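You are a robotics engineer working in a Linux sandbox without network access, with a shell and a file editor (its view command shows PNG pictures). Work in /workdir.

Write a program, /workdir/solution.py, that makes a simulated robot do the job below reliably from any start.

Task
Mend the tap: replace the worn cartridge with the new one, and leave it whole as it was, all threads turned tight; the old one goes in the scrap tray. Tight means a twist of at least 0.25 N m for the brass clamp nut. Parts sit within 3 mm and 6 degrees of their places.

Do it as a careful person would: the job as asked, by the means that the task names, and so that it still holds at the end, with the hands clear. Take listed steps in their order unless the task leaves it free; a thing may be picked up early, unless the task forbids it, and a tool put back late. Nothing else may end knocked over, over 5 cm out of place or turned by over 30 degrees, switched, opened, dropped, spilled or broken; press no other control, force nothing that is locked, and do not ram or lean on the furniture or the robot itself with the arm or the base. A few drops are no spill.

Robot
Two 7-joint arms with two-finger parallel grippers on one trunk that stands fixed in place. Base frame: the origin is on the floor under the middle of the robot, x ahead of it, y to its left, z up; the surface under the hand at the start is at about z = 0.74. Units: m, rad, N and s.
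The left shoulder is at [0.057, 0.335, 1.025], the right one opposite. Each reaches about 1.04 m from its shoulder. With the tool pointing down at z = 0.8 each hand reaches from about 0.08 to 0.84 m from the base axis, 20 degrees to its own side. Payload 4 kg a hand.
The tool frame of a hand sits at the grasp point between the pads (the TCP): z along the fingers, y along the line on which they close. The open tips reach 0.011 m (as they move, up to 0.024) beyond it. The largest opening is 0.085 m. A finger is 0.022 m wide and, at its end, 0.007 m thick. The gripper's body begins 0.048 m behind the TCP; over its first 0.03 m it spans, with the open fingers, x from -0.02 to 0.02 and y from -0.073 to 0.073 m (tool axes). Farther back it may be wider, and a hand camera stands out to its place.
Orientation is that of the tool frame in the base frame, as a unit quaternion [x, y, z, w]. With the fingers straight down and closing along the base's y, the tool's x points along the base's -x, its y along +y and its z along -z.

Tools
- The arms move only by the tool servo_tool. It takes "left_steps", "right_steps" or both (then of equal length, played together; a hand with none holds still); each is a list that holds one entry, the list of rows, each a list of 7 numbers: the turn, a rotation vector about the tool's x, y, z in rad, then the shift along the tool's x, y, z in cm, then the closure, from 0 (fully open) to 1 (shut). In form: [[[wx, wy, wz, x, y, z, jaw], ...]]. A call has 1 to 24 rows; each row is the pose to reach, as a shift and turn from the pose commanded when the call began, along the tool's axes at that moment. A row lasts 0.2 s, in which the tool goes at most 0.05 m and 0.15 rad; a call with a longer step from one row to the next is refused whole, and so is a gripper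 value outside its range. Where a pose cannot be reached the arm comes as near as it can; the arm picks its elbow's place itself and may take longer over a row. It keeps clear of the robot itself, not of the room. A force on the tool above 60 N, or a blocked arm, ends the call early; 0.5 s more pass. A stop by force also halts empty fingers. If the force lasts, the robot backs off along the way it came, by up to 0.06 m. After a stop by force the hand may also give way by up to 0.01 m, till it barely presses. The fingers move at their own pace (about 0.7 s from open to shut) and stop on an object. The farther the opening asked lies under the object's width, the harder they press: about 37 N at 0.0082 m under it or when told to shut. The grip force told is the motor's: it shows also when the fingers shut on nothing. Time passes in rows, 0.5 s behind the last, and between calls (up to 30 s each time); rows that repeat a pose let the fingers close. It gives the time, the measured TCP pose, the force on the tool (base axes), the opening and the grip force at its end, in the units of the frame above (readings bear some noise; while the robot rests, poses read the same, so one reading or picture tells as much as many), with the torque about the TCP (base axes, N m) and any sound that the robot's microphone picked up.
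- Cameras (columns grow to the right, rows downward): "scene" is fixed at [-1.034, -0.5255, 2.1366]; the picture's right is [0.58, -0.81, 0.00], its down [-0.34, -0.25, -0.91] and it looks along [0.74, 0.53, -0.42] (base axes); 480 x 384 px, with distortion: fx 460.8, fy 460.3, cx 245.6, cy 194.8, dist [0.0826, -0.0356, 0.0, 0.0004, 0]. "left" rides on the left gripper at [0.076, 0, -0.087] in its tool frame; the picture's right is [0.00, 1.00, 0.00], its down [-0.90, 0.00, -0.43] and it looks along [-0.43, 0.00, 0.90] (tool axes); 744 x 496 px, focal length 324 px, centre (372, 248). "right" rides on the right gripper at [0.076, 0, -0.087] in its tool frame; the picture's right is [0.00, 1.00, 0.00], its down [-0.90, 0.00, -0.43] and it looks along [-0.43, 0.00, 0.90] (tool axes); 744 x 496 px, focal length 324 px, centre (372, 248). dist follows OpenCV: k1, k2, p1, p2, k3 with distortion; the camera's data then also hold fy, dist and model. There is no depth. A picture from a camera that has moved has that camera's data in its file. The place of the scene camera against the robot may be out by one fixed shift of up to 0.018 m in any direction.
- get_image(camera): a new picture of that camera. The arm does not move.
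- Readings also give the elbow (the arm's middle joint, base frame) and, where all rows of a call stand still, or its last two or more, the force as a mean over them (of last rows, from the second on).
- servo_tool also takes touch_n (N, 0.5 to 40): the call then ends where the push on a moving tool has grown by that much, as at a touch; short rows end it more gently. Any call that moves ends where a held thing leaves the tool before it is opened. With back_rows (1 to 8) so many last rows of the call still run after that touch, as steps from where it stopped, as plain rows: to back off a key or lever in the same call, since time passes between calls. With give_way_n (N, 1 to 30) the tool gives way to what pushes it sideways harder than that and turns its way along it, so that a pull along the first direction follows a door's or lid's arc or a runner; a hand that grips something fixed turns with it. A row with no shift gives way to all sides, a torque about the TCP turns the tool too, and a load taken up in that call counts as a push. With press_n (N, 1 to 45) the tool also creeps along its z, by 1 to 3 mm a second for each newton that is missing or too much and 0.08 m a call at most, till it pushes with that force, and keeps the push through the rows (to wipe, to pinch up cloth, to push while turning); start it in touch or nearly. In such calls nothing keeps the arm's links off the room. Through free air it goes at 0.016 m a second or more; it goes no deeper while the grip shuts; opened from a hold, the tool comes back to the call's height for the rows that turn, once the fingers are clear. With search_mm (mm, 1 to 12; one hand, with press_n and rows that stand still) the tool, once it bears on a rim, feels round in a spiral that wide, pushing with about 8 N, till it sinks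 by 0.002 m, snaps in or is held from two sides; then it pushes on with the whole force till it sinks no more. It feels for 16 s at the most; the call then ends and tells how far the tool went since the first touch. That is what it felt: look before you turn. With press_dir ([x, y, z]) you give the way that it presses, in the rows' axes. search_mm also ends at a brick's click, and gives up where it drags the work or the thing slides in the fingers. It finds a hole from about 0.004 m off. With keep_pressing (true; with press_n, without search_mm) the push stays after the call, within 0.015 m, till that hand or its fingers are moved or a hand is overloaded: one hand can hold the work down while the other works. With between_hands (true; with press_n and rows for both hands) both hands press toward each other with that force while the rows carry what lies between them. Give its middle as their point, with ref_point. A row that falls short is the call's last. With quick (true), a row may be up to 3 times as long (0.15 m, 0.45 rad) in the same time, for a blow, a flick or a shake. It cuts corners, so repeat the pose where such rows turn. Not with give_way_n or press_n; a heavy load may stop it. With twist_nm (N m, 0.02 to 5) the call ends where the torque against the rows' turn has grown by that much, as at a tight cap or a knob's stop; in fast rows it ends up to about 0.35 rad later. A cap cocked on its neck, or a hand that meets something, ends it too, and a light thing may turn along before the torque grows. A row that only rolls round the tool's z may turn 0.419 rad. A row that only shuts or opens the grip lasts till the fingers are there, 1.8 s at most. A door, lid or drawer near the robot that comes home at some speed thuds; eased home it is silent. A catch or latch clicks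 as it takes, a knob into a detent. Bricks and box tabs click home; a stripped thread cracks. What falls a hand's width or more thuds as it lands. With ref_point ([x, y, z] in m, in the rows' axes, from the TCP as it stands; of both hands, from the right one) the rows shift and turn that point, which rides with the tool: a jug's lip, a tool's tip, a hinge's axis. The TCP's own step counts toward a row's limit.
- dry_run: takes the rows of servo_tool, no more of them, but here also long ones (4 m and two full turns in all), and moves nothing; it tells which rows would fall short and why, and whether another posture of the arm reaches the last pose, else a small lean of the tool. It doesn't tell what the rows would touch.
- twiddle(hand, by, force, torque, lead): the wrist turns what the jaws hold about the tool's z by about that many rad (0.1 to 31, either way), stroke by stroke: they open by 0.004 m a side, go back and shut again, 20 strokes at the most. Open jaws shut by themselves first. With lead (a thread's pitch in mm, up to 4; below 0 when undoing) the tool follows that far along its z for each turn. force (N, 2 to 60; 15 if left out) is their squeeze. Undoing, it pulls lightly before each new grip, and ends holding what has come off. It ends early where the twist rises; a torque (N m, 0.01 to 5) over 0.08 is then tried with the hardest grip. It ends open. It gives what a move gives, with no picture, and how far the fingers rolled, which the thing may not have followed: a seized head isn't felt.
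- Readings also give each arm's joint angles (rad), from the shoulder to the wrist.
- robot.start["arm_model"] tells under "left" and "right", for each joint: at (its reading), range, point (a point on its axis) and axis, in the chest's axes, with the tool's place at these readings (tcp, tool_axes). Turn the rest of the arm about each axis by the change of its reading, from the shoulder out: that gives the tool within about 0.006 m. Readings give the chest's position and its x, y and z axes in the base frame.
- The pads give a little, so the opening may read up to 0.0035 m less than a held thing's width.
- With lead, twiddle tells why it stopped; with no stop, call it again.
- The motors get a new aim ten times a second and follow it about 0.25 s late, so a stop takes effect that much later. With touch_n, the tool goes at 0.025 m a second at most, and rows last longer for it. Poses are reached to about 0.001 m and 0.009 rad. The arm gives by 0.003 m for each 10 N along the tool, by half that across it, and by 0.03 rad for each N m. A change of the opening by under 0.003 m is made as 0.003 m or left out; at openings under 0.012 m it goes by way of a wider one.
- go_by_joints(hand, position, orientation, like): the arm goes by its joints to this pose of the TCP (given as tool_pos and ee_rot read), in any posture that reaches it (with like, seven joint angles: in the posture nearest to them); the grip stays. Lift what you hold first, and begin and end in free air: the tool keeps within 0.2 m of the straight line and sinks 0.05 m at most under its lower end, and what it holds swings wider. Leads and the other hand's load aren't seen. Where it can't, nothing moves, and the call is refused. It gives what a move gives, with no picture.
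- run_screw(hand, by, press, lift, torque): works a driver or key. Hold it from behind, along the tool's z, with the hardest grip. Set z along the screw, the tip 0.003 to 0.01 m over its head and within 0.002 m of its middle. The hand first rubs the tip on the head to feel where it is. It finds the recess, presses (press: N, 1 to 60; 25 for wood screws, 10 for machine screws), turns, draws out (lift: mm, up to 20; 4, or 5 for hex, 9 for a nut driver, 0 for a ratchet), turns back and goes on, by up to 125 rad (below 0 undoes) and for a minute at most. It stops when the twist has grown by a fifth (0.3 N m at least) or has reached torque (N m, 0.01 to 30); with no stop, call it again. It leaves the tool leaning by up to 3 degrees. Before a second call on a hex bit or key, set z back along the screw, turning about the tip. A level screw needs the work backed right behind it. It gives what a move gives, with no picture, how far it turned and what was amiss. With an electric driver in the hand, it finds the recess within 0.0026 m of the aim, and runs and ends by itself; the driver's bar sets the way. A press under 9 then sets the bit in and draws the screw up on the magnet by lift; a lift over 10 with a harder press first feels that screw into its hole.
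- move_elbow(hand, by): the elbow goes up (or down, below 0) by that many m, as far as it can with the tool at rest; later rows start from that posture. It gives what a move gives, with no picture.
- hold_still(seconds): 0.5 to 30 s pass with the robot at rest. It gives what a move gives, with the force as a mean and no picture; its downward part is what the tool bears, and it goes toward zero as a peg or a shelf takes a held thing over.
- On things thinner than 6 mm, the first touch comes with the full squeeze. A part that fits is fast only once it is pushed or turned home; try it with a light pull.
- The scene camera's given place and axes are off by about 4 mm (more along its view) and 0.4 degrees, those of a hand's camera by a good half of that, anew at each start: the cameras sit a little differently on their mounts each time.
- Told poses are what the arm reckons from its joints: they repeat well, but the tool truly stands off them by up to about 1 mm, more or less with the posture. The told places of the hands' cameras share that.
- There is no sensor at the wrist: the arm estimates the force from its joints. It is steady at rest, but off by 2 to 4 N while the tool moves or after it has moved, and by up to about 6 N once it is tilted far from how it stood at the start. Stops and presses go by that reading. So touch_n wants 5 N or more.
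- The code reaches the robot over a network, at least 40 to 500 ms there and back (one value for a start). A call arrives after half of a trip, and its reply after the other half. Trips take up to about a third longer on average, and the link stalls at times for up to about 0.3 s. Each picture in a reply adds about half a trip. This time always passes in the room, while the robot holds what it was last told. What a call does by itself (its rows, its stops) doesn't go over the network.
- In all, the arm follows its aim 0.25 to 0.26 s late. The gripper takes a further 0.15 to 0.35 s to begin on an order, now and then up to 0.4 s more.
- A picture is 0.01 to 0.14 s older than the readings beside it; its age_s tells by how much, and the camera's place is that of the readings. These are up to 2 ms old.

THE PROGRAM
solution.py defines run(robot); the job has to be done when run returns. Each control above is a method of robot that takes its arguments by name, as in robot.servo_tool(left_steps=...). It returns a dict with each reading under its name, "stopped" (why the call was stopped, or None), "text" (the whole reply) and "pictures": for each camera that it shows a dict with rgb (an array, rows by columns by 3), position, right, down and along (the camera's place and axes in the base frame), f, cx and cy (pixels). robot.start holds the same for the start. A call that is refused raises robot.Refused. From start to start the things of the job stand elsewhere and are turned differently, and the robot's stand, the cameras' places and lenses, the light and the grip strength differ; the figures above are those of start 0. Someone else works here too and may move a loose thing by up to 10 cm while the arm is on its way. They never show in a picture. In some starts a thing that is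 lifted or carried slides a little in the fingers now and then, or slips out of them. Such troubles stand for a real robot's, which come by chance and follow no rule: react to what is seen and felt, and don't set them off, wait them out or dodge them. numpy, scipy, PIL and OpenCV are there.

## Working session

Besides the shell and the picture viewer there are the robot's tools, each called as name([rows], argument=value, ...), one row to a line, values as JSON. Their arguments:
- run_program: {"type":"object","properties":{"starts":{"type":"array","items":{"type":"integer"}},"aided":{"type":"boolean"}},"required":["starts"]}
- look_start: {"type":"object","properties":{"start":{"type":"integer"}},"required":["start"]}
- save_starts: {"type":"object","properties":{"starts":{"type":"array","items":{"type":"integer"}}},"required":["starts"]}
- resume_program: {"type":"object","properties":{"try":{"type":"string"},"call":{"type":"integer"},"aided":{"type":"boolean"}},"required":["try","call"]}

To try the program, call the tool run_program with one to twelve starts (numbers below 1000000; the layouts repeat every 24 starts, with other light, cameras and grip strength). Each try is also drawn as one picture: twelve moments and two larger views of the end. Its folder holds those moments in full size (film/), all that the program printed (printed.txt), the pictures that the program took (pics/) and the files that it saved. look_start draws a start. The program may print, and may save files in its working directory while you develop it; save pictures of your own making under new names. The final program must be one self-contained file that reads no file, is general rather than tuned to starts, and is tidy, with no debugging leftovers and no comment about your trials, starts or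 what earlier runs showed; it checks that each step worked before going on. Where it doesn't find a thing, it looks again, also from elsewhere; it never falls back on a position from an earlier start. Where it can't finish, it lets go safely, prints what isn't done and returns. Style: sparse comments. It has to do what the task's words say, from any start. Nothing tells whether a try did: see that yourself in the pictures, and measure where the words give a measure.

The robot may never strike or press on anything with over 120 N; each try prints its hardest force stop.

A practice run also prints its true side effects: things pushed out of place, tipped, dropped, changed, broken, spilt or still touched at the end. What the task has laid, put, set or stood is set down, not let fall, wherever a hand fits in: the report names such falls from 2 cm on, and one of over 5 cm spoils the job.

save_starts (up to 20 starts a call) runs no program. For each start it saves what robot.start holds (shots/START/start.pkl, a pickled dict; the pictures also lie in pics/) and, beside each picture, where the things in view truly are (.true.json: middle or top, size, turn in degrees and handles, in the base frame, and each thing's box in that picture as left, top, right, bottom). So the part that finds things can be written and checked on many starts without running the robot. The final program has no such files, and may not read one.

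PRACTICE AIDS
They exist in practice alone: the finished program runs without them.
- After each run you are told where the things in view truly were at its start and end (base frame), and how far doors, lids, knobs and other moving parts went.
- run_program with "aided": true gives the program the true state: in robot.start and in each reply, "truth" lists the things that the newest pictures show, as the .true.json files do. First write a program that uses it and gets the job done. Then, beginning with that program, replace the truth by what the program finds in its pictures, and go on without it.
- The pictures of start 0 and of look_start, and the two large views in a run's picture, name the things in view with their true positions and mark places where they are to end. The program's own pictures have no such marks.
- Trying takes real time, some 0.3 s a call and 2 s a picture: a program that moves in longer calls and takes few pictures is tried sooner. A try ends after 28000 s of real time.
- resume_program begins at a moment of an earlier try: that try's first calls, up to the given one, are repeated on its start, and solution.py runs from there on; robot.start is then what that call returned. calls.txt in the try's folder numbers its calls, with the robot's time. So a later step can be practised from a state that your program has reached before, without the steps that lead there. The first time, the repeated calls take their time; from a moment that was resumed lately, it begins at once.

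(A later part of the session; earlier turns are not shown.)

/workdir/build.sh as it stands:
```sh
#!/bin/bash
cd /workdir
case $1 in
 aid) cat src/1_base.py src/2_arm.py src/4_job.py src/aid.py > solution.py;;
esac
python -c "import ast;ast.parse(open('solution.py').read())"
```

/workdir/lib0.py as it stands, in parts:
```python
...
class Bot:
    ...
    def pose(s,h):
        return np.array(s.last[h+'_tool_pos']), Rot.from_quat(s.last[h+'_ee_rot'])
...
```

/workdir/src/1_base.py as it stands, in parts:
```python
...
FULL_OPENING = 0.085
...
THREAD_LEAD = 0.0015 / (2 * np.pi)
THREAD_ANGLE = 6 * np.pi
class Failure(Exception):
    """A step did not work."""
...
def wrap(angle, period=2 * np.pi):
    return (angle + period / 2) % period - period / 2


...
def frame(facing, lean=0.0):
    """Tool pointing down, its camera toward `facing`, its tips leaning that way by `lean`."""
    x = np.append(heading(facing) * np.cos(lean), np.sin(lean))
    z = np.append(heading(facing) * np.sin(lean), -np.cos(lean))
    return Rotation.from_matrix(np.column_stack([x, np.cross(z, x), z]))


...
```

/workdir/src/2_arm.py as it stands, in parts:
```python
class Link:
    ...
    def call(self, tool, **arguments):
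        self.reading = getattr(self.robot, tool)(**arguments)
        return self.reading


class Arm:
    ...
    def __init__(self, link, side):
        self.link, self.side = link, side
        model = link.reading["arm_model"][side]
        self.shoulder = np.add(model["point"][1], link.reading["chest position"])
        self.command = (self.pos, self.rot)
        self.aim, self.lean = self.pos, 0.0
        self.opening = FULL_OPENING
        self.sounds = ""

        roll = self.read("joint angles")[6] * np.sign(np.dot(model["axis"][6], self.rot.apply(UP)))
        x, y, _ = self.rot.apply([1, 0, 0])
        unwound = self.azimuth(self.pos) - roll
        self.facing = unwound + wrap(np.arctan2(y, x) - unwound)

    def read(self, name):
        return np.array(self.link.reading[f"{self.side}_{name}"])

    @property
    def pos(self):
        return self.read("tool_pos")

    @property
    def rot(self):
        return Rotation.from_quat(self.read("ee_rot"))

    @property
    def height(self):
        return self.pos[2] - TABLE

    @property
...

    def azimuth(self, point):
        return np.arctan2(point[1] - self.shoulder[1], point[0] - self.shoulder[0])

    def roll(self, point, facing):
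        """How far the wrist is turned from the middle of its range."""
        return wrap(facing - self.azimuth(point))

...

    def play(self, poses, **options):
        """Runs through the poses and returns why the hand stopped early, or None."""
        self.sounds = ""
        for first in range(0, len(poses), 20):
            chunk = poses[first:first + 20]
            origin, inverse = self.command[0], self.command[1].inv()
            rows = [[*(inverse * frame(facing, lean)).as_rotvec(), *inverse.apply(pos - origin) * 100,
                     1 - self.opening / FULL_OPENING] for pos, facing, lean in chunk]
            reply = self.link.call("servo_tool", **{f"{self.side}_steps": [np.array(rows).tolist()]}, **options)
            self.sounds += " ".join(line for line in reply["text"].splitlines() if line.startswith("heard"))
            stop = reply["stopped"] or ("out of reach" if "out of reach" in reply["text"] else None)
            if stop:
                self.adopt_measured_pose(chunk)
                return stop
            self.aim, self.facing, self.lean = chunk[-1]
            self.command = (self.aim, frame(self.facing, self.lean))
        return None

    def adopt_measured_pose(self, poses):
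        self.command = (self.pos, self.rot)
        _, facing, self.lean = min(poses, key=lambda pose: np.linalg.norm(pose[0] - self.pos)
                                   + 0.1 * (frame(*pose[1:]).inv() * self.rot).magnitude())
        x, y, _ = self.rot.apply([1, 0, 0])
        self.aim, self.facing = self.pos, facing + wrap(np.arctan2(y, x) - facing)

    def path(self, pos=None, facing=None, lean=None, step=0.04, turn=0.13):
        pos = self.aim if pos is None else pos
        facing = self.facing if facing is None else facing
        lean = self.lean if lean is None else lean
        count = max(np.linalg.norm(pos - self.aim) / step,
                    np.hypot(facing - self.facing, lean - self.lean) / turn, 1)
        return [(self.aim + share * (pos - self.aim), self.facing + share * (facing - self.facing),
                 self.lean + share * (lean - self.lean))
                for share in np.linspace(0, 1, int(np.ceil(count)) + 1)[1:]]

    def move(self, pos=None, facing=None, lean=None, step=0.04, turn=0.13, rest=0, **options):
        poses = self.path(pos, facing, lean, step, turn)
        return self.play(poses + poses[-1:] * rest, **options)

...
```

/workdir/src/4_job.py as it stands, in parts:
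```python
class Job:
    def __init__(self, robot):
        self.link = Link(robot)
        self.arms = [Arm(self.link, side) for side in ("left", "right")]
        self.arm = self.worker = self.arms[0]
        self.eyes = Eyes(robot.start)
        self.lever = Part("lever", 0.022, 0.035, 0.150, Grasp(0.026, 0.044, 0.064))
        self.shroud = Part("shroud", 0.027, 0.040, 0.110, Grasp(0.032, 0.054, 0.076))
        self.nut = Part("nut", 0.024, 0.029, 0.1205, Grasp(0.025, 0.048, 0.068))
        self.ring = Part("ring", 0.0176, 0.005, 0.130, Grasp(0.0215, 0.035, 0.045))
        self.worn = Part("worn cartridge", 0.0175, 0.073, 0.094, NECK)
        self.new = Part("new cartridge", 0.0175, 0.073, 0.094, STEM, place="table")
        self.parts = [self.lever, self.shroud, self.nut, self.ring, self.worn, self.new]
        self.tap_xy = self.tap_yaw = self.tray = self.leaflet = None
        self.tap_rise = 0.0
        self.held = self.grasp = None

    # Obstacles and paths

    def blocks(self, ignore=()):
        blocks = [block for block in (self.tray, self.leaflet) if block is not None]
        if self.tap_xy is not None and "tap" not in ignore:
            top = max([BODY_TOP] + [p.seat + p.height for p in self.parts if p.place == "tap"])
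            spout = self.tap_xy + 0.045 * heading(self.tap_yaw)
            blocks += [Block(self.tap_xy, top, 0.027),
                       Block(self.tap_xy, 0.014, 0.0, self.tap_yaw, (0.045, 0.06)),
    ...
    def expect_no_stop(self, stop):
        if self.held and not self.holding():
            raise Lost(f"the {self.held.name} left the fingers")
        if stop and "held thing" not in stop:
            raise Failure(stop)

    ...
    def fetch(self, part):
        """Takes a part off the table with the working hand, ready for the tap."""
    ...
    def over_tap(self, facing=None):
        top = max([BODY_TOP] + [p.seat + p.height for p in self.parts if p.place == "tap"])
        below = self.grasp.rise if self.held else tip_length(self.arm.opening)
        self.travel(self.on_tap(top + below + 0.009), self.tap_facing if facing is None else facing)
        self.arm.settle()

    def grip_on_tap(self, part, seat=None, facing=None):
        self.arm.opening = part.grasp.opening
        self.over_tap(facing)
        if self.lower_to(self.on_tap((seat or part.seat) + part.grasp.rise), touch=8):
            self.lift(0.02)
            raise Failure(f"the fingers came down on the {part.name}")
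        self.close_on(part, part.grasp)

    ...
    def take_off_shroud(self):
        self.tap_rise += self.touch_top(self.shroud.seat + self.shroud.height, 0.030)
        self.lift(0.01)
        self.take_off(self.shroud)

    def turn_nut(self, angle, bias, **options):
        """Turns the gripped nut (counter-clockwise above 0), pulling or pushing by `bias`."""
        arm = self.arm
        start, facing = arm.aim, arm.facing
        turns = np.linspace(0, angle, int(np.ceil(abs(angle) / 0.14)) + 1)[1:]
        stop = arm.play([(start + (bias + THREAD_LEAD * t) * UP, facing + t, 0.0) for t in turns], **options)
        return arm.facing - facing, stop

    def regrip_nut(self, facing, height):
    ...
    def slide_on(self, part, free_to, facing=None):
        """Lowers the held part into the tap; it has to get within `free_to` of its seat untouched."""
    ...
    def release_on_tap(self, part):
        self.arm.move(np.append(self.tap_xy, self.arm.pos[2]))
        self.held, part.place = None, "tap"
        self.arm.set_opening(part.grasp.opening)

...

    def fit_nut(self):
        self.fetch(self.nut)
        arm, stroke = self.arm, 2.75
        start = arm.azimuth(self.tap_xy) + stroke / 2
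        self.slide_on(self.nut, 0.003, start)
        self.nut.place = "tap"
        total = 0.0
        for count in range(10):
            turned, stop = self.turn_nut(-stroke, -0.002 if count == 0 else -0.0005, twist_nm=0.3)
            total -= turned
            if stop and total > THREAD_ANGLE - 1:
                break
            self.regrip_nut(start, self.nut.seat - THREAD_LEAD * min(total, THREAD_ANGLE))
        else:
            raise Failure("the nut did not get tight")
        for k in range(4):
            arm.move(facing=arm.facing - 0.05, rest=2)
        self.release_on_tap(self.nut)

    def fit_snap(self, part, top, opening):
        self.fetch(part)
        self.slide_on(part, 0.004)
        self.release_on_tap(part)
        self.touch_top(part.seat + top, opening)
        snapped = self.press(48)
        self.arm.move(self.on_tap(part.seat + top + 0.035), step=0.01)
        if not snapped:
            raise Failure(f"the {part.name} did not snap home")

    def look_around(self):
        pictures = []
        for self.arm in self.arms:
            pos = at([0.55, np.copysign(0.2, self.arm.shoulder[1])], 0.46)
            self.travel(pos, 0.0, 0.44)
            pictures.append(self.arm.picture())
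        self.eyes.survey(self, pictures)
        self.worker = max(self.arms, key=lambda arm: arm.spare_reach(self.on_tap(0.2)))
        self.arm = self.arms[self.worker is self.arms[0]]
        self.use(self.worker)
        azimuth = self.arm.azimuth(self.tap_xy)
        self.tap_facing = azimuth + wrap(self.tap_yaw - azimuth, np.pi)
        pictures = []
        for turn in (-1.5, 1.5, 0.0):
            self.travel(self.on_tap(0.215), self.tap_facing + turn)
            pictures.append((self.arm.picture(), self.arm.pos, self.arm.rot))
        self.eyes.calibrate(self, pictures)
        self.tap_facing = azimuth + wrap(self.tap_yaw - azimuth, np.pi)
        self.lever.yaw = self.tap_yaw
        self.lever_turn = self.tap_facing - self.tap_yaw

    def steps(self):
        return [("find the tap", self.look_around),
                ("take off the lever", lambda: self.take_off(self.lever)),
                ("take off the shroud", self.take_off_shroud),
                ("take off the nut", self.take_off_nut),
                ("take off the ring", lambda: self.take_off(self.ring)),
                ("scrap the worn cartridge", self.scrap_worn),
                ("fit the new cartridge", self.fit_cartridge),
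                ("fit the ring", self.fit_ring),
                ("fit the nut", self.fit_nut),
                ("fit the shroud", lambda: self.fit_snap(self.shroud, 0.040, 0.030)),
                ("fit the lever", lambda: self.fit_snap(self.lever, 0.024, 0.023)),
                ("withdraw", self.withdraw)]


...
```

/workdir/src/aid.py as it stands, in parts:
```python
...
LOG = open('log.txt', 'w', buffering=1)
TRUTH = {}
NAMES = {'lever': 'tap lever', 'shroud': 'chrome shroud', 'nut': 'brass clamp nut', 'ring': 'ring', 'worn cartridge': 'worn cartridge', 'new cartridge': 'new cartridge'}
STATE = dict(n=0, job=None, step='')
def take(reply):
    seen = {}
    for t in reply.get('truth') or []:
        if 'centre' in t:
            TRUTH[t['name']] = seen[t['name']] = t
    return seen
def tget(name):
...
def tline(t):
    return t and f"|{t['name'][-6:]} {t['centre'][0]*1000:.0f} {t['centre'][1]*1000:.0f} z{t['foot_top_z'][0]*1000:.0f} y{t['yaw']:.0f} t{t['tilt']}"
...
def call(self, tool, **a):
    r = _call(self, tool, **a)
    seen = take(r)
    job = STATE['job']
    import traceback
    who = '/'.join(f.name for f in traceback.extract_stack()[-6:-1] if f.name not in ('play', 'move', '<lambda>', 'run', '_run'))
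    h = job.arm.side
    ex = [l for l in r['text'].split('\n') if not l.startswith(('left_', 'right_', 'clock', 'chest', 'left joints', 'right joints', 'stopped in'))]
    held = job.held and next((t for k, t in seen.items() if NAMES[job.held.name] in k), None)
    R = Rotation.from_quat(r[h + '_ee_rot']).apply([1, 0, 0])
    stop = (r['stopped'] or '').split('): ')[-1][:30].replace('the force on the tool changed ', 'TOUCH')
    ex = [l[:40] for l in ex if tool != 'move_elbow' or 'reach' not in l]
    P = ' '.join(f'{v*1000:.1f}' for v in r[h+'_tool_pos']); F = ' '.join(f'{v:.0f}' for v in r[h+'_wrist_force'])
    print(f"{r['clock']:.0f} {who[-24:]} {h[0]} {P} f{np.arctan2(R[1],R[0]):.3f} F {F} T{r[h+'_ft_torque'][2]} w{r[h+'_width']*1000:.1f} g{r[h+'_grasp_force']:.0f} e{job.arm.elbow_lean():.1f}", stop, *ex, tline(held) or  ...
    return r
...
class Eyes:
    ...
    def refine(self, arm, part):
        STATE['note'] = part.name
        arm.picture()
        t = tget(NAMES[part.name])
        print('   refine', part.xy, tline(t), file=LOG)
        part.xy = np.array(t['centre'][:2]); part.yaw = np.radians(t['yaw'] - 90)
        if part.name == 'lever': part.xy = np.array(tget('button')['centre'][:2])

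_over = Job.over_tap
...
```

```bash
cd /workdir; awk '/== fit the ring/,/== fit the shroud/' runs/028_start0/log.txt | grep -v "regrip_nut\|set_opening" | cut -c1-150; for s in 1 2; do awk '/== fit the nut/,/== fit the shroud/' runs/028_start$s/log.txt | grep  "turn_nut\|fit_nut \|lower_to" | cut -c1-150 | sed -n '2p;9,20p'; done; grep -h "snap" runs/028*/log.txt | cut -c1-150
```

```text
== fit the ring
252 t_ring/fetch/pick/travel l 598.7 399.1 791.2 f0.004 F 0 1 2 T0.18 w44.8 g0 e0.0  
   pic p20 refine ring
   refine [0.6 0.4] |t ring 600 401 z740 y-90 t0
253 fit_ring/fetch/pick l 599.4 401.0 791.7 f0.006 F 1 2 1 T0.17 w44.8 g0 e0.0  
255 fetch/pick/lower_to l 599.6 401.1 762.1 f0.006 F 1 2 2 T0.15 w44.8 g0 e0.0 TOUCH 
   pic p21 close gripped
259 fetch/pick/lift l 598.8 400.6 786.8 f0.006 F 0 1 -1 T0.14 w35.1 g30 e0.0  |t ring 599 401 z763 y-90 t0
262 _on/over/over_tap/travel l 644.3 150.0 938.0 f-0.002 F 2 1 1 T0.08 w35.1 g30 e0.0  |t ring 645 150 z915 y-90 t0
   pic p22 over over
265 t_ring/slide_on/lower_to l 644.2 149.5 893.4 f-0.004 F 2 2 0 T0.16 w35.1 g30 e0.0 TOUCH |t ring 645 150 z870 y-90 t0
266 fit_ring/release_on_tap l 644.3 149.5 893.4 f-0.004 F 2 2 0 T0.15 w35.1 g30 e0.0  |t ring 645 150 z870 y-90 t0
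== fit the nut
269 it_nut/fetch/pick/travel l 478.8 219.4 803.4 f-0.002 F 1 2 -0 T0.08 w68.0 g0 e0.0  
   pic p23 refine nut
   refine [0.48 0.22] |mp nut 503 280 z740 y-129 t0
!! Could not fit the nut: the nut has been moved
270 it_nut/fetch/pick/travel l 502.7 280.0 804.3 f-0.002 F 3 3 1 T0.1 w68.0 g0 e0.0  
   pic p24 refine nut
   refine [0.503 0.28 ] |mp nut 503 280 z740 y-129 t0
271 fit_nut/fetch/pick l 502.4 279.6 804.2 f-0.004 F 2 3 1 T0.12 w68.0 g0 e0.0  
274 fetch/pick/lower_to l 502.4 279.5 765.1 f-0.004 F 2 1 0 T0.24 w68.0 g0 e0.0  
   pic p25 close gripped
276 fetch/pick/lift l 502.7 279.7 790.3 f-0.004 F 1 1 -0 T0.04 w48.0 g36 e0.0  |mp nut 504 280 z765 y-128 t0
279 _on/over/over_tap/travel l 644.1 148.7 940.7 f1.071 F 2 0 -0 T0.15 w48.0 g37 e0.2  |mp nut 645 150 z915 y-67 t1
280 over/over_tap/settle l 645.0 151.1 941.7 f1.071 F 1 1 0 T0.18 w48.0 g37 e0.2  |mp nut 646 153 z916 y-67 t0
280 over/over_tap/settle l 645.4 150.0 942.8 f1.071 F 1 1 0 T0.2 w48.0 g37 e0.2  |mp nut 646 152 z917 y-67 t0
   pic p26 over over
284 it_nut/slide_on/lower_to l 644.6 148.7 885.4 f1.071 F -1 1 1 T0.09 w48.0 g37 e0.2 TOUCH |mp nut 645 150 z860 y-65 t0
289 module>/fit_nut/turn_nut l 645.3 150.6 884.9 f-1.676 F -2 1 4 T0.16 w48.0 g37 e0.3  |mp nut 645 150 z860 y137 t0
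302 module>/fit_nut/turn_nut l 645.0 149.0 885.5 f-1.678 F 1 2 4 T0.08 w48.0 g37 e0.3  |mp nut 645 150 z859 y-20 t0
318 module>/fit_nut/turn_nut l 645.2 149.6 884.6 f-1.681 F 1 2 4 T0.17 w48.0 g36 e0.2  |mp nut 645 150 z858 y-178 t0
332 module>/fit_nut/turn_nut l 645.1 149.7 883.7 f-1.684 F 3 1 4 T0.16 w48.0 g37 e0.3  |mp nut 645 150 z858 y24 t0
346 module>/fit_nut/turn_nut l 645.1 149.2 883.2 f-1.681 F 2 -0 3 T-0.01 w47.6 g37 e0.3  |mp nut 645 150 z857 y-133 t0
362 module>/fit_nut/turn_nut l 645.1 149.3 882.6 f-1.678 F 1 1 5 T0.05 w47.6 g37 e0.2  |mp nut 645 150 z856 y70 t0
375 module>/fit_nut/turn_nut l 645.1 150.0 881.6 f-1.418 F 4 3 2 T-0.28 w47.6 g36 e0.2 the torque grew by the amount  |mp nut 645 150 z856 y-70 t0
376 <module>/fit_nut l 645.2 150.0 881.5 f-1.439 F -0 1 2 T0.52 w47.6 g37 e0.2  |mp nut 645 150 z856 y-71 t0
377 <module>/fit_nut l 645.2 150.0 881.3 f-1.487 F 1 2 3 T0.49 w47.6 g36 e0.3  |mp nut 645 150 z856 y-74 t0
378 <module>/fit_nut l 645.2 150.1 881.2 f-1.534 F -3 2 2 T0.63 w47.6 g37 e0.3  |mp nut 645 150 z856 y-76 t0
380 <module>/fit_nut l 645.3 149.8 881.1 f-1.576 F -4 3 0 T0.82 w47.6 g37 e0.3  |mp nut 645 150 z856 y-77 t0
380 fit_nut/release_on_tap l 645.3 149.8 881.1 f-1.582 F -2 3 3 T0.71 w47.6 g36 e0.3  |mp nut 645 150 z856 y-77 t0
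== fit the shroud
264 it_nut/slide_on/lower_to l 644.7 200.5 885.8 f1.148 F -1 -0 1 T-0.04 w48.3 g38 e0.2 TOUCH |mp nut 645 200 z860 y-65 t0
352 module>/fit_nut/turn_nut l 644.8 200.3 881.2 f-1.602 F 1 0 2 T0.21 w48.0 g39 e0.2  |mp nut 645 200 z856 y6 t0
362 module>/fit_nut/turn_nut l 644.3 199.9 881.1 f0.867 F 2 -1 1 T0.14 w48.0 g38 e0.3 the torque grew by the amount  |mp nut 645 200 z856 y-10 t0
363 <module>/fit_nut l 644.3 199.9 881.1 f0.823 F 1 -1 1 T0.15 w48.0 g39 e0.3  |mp nut 645 200 z856 y-13 t0
364 <module>/fit_nut l 644.3 199.9 881.0 f0.771 F 2 -0 1 T0.16 w48.0 g39 e0.2  |mp nut 645 200 z856 y-16 t0
365 <module>/fit_nut l 644.1 199.9 880.9 f0.724 F 1 -0 1 T0.25 w48.0 g39 e0.2  |mp nut 645 200 z856 y-18 t0
367 <module>/fit_nut l 644.1 199.9 880.9 f0.673 F 1 0 0 T0.09 w48.0 g39 e0.2  |mp nut 645 200 z856 y-21 t0
282 it_nut/slide_on/lower_to r 555.0 -100.5 885.2 f1.819 F 3 2 1 T-0.08 w47.5 g49 e0.3 TOUCH |mp nut 555 -100 z860 y115 t0
372 module>/fit_nut/turn_nut r 555.2 -101.0 881.5 f-0.578 F 2 -0 1 T-0.36 w47.5 g49 e0.2 the torque grew by the amount  |mp nut 555 -100 z856 y112 t0
373 <module>/fit_nut r 555.2 -100.9 881.5 f-0.605 F -0 0 2 T0.17 w47.5 g49 e0.2  |mp nut 555 -100 z856 y111 t0
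375 <module>/fit_nut r 555.1 -100.9 881.4 f-0.652 F 1 2 2 T0.06 w47.5 g49 e0.2  |mp nut 555 -100 z856 y109 t0
376 <module>/fit_nut r 554.9 -100.8 881.4 f-0.698 F 1 0 1 T0.46 w47.5 g49 e0.2  |mp nut 555 -100 z856 y107 t0
377 <module>/fit_nut r 554.8 -100.7 881.3 f-0.741 F 2 2 1 T0.52 w47.5 g49 e0.2  |mp nut 555 -100 z856 y106 t0
386 t_snap/fetch/pick/travel l 481.0 76.8 814.7 f0.022 F 1 1 1 T0.07 w76.0 g0 e0.0  
386 fit_snap/fetch/pick l 481.8 77.4 814.9 f0.020 F 1 1 1 T0.1 w76.0 g0 e0.0  
399 t_snap/slide_on/lower_to l 645.5 149.5 882.8 f-0.000 F 1 3 6 T0.17 w54.0 g37 e0.0  |shroud 646 150 z851 y-90 t0
400 fit_snap/release_on_tap l 645.5 149.5 882.9 f-0.000 F 2 2 2 T0.18 w54.0 g37 e0.0  |shroud 645 150 z851 y-90 t0
405 _snap/touch_top/lower_to l 645.5 149.9 914.6 f-0.000 F 2 0 2 T0.2 w30.0 g0 e0.0 TOUCH 
407 fit_snap/press l 645.6 149.9 914.5 f0.000 F 1 1 7 T0.2 w30.0 g0 e0.0  
408 fit_snap/press l 645.5 149.9 914.4 f0.000 F -1 2 13 T0.2 w30.0 g0 e0.0  
410 fit_snap/press l 645.5 149.8 914.3 f0.000 F -3 2 18 T0.2 w30.4 g2 e0.0  
411 fit_snap/press l 645.1 150.0 913.6 f0.000 F -4 2 22 T0.22 w30.4 g2 e0.0  heard: snap 
412 fit_snap l 645.2 150.6 925.7 f0.000 F 2 0 0 T0.11 w30.0 g0 e0.0  
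415 t_snap/fetch/pick/travel l 640.7 300.2 810.2 f0.000 F 1 0 1 T0.09 w64.0 g0 e0.0  
416 fit_snap/fetch/pick l 640.6 300.1 810.4 f0.000 F 1 1 1 T0.08 w64.0 g0 e0.0  
426 t_snap/slide_on/lower_to l 645.1 149.6 918.0 f0.000 F 1 1 1 T0.2 w44.0 g37 e0.0 TOUCH | lever 606 149 z891 y-89 t0
427 fit_snap/release_on_tap l 645.1 149.6 918.0 f0.000 F 1 1 0 T0.21 w44.0 g37 e0.0  | lever 606 149 z891 y-89 t0
432 _snap/touch_top/lower_to l 645.2 149.7 939.6 f-0.002 F 1 2 1 T0.16 w22.8 g0 e0.0 TOUCH 
433 fit_snap/press l 645.3 149.6 939.5 f-0.002 F -1 3 6 T0.14 w22.8 g0 e0.0  
435 fit_snap/press l 645.3 149.6 939.4 f-0.002 F -2 3 11 T0.13 w22.8 g1 e0.0  
436 fit_snap/press l 645.2 149.7 939.3 f-0.002 F -2 3 16 T0.15 w23.2 g0 e0.0  
438 fit_snap/press l 645.2 149.6 939.1 f-0.002 F -4 4 22 T0.14 w23.2 g1 e0.0  
440 fit_snap/press l 644.9 149.5 938.3 f-0.002 F -6 5 26 T0.12 w23.7 g3 e0.0  heard: snap 
441 fit_snap l 644.9 150.1 949.7 f0.000 F 1 3 -0 T0.03 w22.8 g0 e0.0  
372 t_snap/fetch/pick/travel l 520.5 99.8 814.4 f-0.000 F 0 0 2 T0.11 w76.0 g0 e0.1  
372 fit_snap/fetch/pick l 520.7 100.0 814.8 f0.002 F 0 0 2 T0.1 w76.0 g0 e0.1  
383 t_snap/slide_on/lower_to l 645.6 200.0 883.2 f0.002 F 1 -0 2 T0.12 w54.1 g39 e0.1 TOUCH |shroud 645 200 z851 y-90 t0
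384 fit_snap/release_on_tap l 645.6 200.0 883.2 f0.002 F 1 -0 2 T0.12 w54.1 g38 e0.1  |shroud 645 200 z851 y-90 t0
389 _snap/touch_top/lower_to l 644.8 200.1 914.0 f0.002 F 1 -1 2 T0.07 w29.6 g0 e0.1 TOUCH 
390 fit_snap/press l 645.1 200.2 913.9 f0.002 F 0 -0 7 T0.07 w29.6 g1 e0.1  
392 fit_snap/press l 645.2 200.2 913.9 f0.002 F -2 0 13 T0.07 w30.1 g0 e0.1  
394 fit_snap/press l 645.3 200.2 913.8 f0.000 F -3 0 18 T0.06 w30.1 g2 e0.1  
395 fit_snap/press l 645.3 200.0 913.7 f-0.000 F -5 1 24 T0.06 w30.4 g3 e0.1  
397 fit_snap/press l 645.3 199.9 913.5 f0.002 F -6 2 29 T0.07 w30.7 g4 e0.1  
398 fit_snap/press l 644.8 200.3 912.6 f-0.000 F -10 3 35 T0.07 w28.8 g10 e0.1  heard: snap 
399 fit_snap l 644.4 199.9 913.0 f0.000 F 1 -0 2 T0.13 w25.9 g0 e0.1 the held thing left the tool;  
402 t_snap/fetch/pick/travel l 640.4 349.8 810.1 f0.006 F 0 -1 2 T0.04 w64.3 g0 e0.1  
403 fit_snap/fetch/pick l 640.5 350.0 810.1 f-0.002 F 0 -1 1 T0.02 w64.3 g0 e0.1  
413 t_snap/slide_on/lower_to l 645.4 199.9 917.7 f-0.002 F 1 -1 2 T0.04 w44.0 g39 e0.1 TOUCH | lever 606 200 z891 y-91 t0
413 fit_snap/release_on_tap l 645.4 199.9 917.7 f-0.002 F 1 -1 1 T0.04 w44.0 g39 e0.1  | lever 606 200 z891 y-91 t0
418 _snap/touch_top/lower_to l 645.0 200.0 938.6 f-0.002 F 0 -1 3 T0.08 w22.7 g0 e0.1 TOUCH 
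420 fit_snap/press l 645.1 200.1 938.5 f-0.002 F -0 -1 8 T0.08 w22.7 g0 e0.1  
422 fit_snap/press l 645.3 200.2 938.4 f-0.002 F -2 -0 13 T0.08 w22.7 g0 e0.1  
423 fit_snap/press l 645.3 200.1 938.3 f0.000 F -3 1 18 T0.1 w23.2 g1 e0.1  
425 fit_snap/press l 645.3 200.1 938.1 f0.000 F -4 1 24 T0.1 w23.2 g2 e0.1  
427 fit_snap/press l 645.1 199.9 937.2 f-0.000 F -8 2 28 T0.12 w23.7 g3 e0.1  heard: snap 
428 fit_snap l 645.0 200.3 948.4 f0.000 F -0 -1 1 T-0.07 w22.7 g0 e0.1  
383 t_snap/fetch/pick/travel r 358.1 27.5 815.2 f0.896 F 2 2 3 T-0.16 w76.7 g0 e0.1  
384 fit_snap/fetch/pick r 358.7 28.0 815.5 f0.892 F 1 2 2 T-0.13 w76.7 g0 e0.1  
396 t_snap/slide_on/lower_to r 554.3 -100.4 883.2 f0.004 F 0 1 4 T-0.03 w53.7 g48 e0.0 TOUCH |shroud 555 -100 z851 y39 t0
396 fit_snap/release_on_tap r 554.4 -100.4 883.3 f0.004 F -2 1 4 T-0.02 w53.7 g50 e0.0  |shroud 556 -100 z851 y39 t0
401 _snap/touch_top/lower_to r 555.2 -100.1 914.7 f-0.006 F 1 1 1 T-0.05 w30.5 g0 e0.0 TOUCH 
403 fit_snap/press r 555.4 -99.9 914.6 f-0.006 F -0 0 7 T-0.05 w30.5 g0 e0.0  
405 fit_snap/press r 555.6 -100.0 914.5 f-0.006 F -2 -1 13 T-0.06 w30.8 g1 e0.0  
406 fit_snap/press r 555.6 -100.1 914.4 f-0.006 F -3 -1 20 T-0.05 w30.8 g2 e0.0  
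408 fit_snap/press r 555.9 -99.8 914.6 f-0.006 F -4 -1 25 T-0.09 w28.1 g3 e0.0  
409 fit_snap/press r 556.0 -99.7 914.5 f-0.006 F -5 -2 31 T-0.09 w28.1 g4 e0.0  
411 fit_snap/press r 555.4 -99.7 913.6 f-0.006 F -8 -2 36 T-0.16 w28.4 g6 e0.0  heard: snap 
412 fit_snap r 555.3 -100.1 925.4 f-0.008 F 1 1 -1 T-0.02 w30.5 g0 e0.0 the held thing left the tool;  
415 t_snap/fetch/pick/travel r 550.5 -250.4 810.2 f0.002 F 2 0 2 T-0.1 w64.5 g0 e0.0  
416 fit_snap/fetch/pick r 550.5 -249.1 810.1 f0.002 F 2 1 1 T-0.13 w64.5 g0 e0.0  
425 t_snap/slide_on/lower_to r 555.0 -100.5 917.2 f0.002 F 0 -0 -0 T-0.05 w44.0 g48 e0.0 TOUCH | lever 595 -100 z891 y90 t0
426 fit_snap/release_on_tap r 555.0 -100.6 917.2 f0.002 F 0 -0 -0 T-0.05 w44.0 g49 e0.0  | lever 595 -100 z891 y90 t0
430 _snap/touch_top/lower_to r 554.8 -100.0 939.3 f0.002 F 0 1 4 T-0.1 w23.5 g0 e0.0 TOUCH 
432 fit_snap/press r 554.9 -100.0 939.2 f0.002 F -1 -0 9 T-0.11 w23.5 g0 e0.0  
434 fit_snap/press r 555.0 -100.0 939.0 f0.002 F -3 -1 16 T-0.11 w23.5 g1 e0.0  
435 fit_snap/press r 555.1 -99.9 938.9 f0.002 F -5 -2 22 T-0.11 w24.0 g2 e0.0  
437 fit_snap/press r 555.1 -99.9 938.1 f-0.000 F -5 -2 27 T-0.02 w20.8 g4 e0.0  heard: snap 
438 fit_snap r 554.2 -100.4 949.3 f0.000 F 1 1 -0 T-0.28 w20.8 g0 e0.0 the held thing left the tool;  
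```

View /workdir/runs/028_start2/film.png

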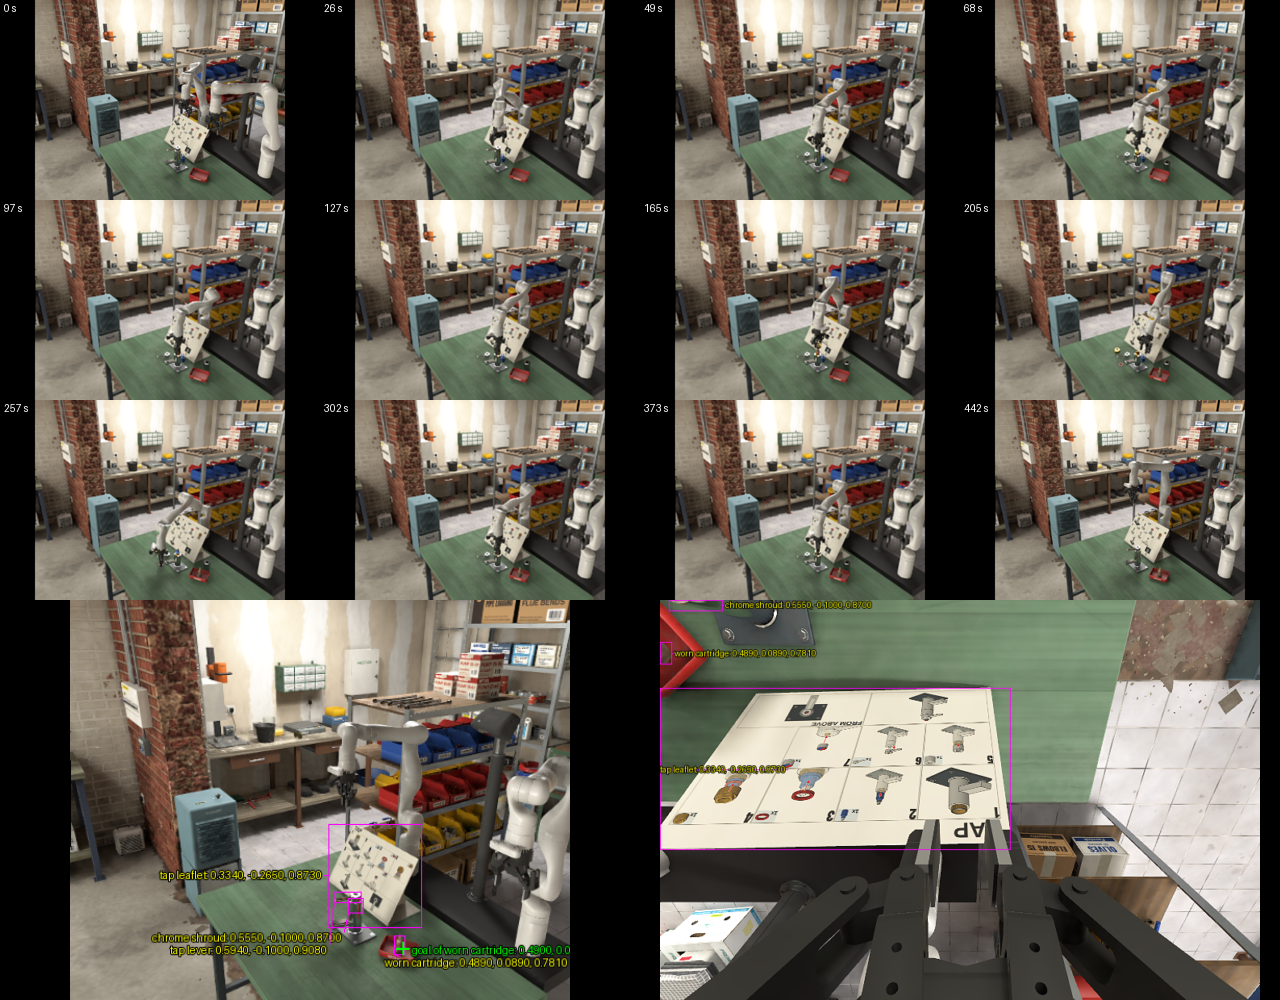

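```bash
cd /workdir
python - <<'EOF'
s=open('src/2_arm.py').read()
old=s[s.index('    def play(self'):s.index('    def path(self')]
new='''    def play(self, poses, **options):
        """Runs through the poses and returns why the hand stopped early, or None."""
        self.sounds = ""
        while poses:
            chunk = poses[:20]
            origin, inverse = self.command[0], self.command[1].inv()
            rows = [[*(inverse * frame(facing, lean)).as_rotvec(), *inverse.apply(pos - origin) * 100,
                     1 - self.opening / FULL_OPENING] for pos, facing, lean in chunk]
            reply = self.link.call("servo_tool", **{f"{self.side}_steps": [np.array(rows).tolist()]}, **options)
            self.sounds += " ".join(line for line in reply["text"].splitlines() if line.startswith("heard"))
            stop = reply["stopped"] or ("out of reach" if "out of reach" in reply["text"] else None)
            if not stop:
                self.aim, self.facing, self.lean = chunk[-1]
                self.command = (self.aim, frame(self.facing, self.lean))
                poses = poses[20:]
                continue
            reached = self.adopt_measured_pose(chunk)
            # Finger tips that come off a surface can be mistaken for a grip that is lost.
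            if self.loaded or "held thing" not in stop:
                return stop
            poses = self.path(*poses[reached]) + poses[reached + 1:]
        return None

    def adopt_measured_pose(self, poses):
        """Carries on from where the hand really is; returns the index of the nearest pose."""
        nearest = int(np.argmin([np.linalg.norm(pos - self.pos) + 0.1 * (frame(*turn).inv() * self.rot).magnitude()
                                 for pos, *turn in poses]))
        _, facing, self.lean = poses[nearest]
        x, y, _ = self.rot.apply([1, 0, 0])
        self.aim, self.facing = self.pos, facing + wrap(np.arctan2(y, x) - facing)
        self.command = (self.pos, self.rot)
        return nearest

'''
s=s.replace(old,new)
s=s.replace('''        self.sounds = ""

        roll''','''        self.loaded = None
        self.sounds = ""

        roll''')
s=s.replace('''    def azimuth(self''','''    @property
    def twist(self):
        return self.read("ft_torque")[2]

    def azimuth(self''')
open('src/2_arm.py','w').write(s)

s=open('src/4_job.py').read()
s=s.replace('''        self.held = self.grasp = None
''','''        self.grasp = None

    @property
    def held(self):
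        return self.arm.loaded

    @held.setter
    def held(self, part):
        self.arm.loaded = part
''')
s=s.replace('''        if stop and "held thing" not in stop:
            raise Failure(stop)''','''        if stop:
            raise Failure(stop)''')
old=s[s.index('    def fit_nut(self'):s.index('    def fit_snap(self')]
new='''    def tighten(self, idle):
        """Creeps on after a rise in the twist; tells the angle turned and whether the rise was real."""
        arm, firm = self.arm, 0
        for count in range(1, 9):
            arm.move(facing=arm.facing - 0.05, rest=2)
            firm += arm.twist - idle > 0.42
            if firm == 2 or (count >= 5 and not firm):
                break
        return 0.05 * count, firm == 2

    def fit_nut(self):
        self.fetch(self.nut)
        arm, stroke = self.arm, 2.6
        start = arm.azimuth(self.tap_xy) + stroke / 2
        self.slide_on(self.nut, 0.003, start)
        self.nut.place = "tap"
        total, idle = 0.0, []
        for count in range(14):
            turned, stop = self.turn_nut(-stroke, -0.002 if count == 0 else -0.0005, twist_nm=0.3)
            total -= turned
            if not stop:
                idle.append(arm.twist)
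            else:
                turned, tight = self.tighten(np.median(idle or [0.0]))
                total += turned
                if tight:
                    break
            self.regrip_nut(start, self.nut.seat - THREAD_LEAD * min(total, THREAD_ANGLE))
        else:
            raise Failure("the nut did not get tight")
        print('nut', total - THREAD_ANGLE, idle)
        self.release_on_tap(self.nut)

'''
s=s.replace(old,new)
s=s.replace('''        self.over_tap(facing)
        seated =''','''        if facing is None:
            facing = part.facing + self.tap_yaw - part.yaw
            if abs(self.arm.roll(self.tap_xy, facing)) > 1.7:
                facing += np.pi
        self.over_tap(facing)
        seated =''')
s=s.replace('''        self.lever.yaw = self.tap_yaw
''','''        for part in self.parts[:-1]:
            part.yaw = self.tap_yaw
''')
s=s.replace("self.shroud, 0.040, 0.030","self.shroud, 0.040, 0.033").replace("self.shroud.height, 0.030","self.shroud.height, 0.033")
open('src/4_job.py','w').write(s)

s=open('src/aid.py').read()
s=s.replace('''            TRUTH[t['name']] = seen[t['name']] = t
''','''            old = TRUTH.get(t['name']); job = STATE['job']
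            held = job and job.held and NAMES[job.held.name] or '-'
            if old and held not in t['name'] and 'button' not in t['name'] and (np.abs(np.subtract(old['centre'], t['centre'])).max() > 0.003 or abs(old['tilt'] - t['tilt']) > 3):
                print('   ** changed', tline(old), '->', tline(t), file=LOG)
            TRUTH[t['name']] = seen[t['name']] = t
''')
s=s.replace('''    stop = (r['stopped']''','''    if held:
        Rt = Rotation.from_quat(r[h + '_ee_rot'])
        c = next((t for k, t in seen.items() if 'button' in k), held) if job.held.name == 'lever' else held
        rel = Rt.inv().apply(np.subtract(c['centre'], r[h + '_tool_pos'])) * 1000
        prev = STATE.get('rel')
        if prev is not None and prev[0] == held['name'] and (np.abs(prev[1] - rel).max() > 2.2 or abs(prev[2] - held['tilt']) > 2):
            print('   ** slid', held['name'], np.round(prev[1], 1), prev[2], '->', np.round(rel, 1), held['tilt'], file=LOG)
        STATE['rel'] = (held['name'], rel, held['tilt'])
    else: STATE['rel'] = None
    stop = (r['stopped']''')
s=s.replace('''        part.xy = np.array(t['centre'][:2]); part.yaw = np.radians(t['yaw'] - 90)
''','''        part.xy = np.array(t['centre'][:2])
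        if part.name in ('lever', 'new cartridge'): part.yaw = np.radians(t['yaw'] - 90)
''')
open('src/aid.py','w').write(s)
EOF
./build.sh aid
```

```text
(no output)
```

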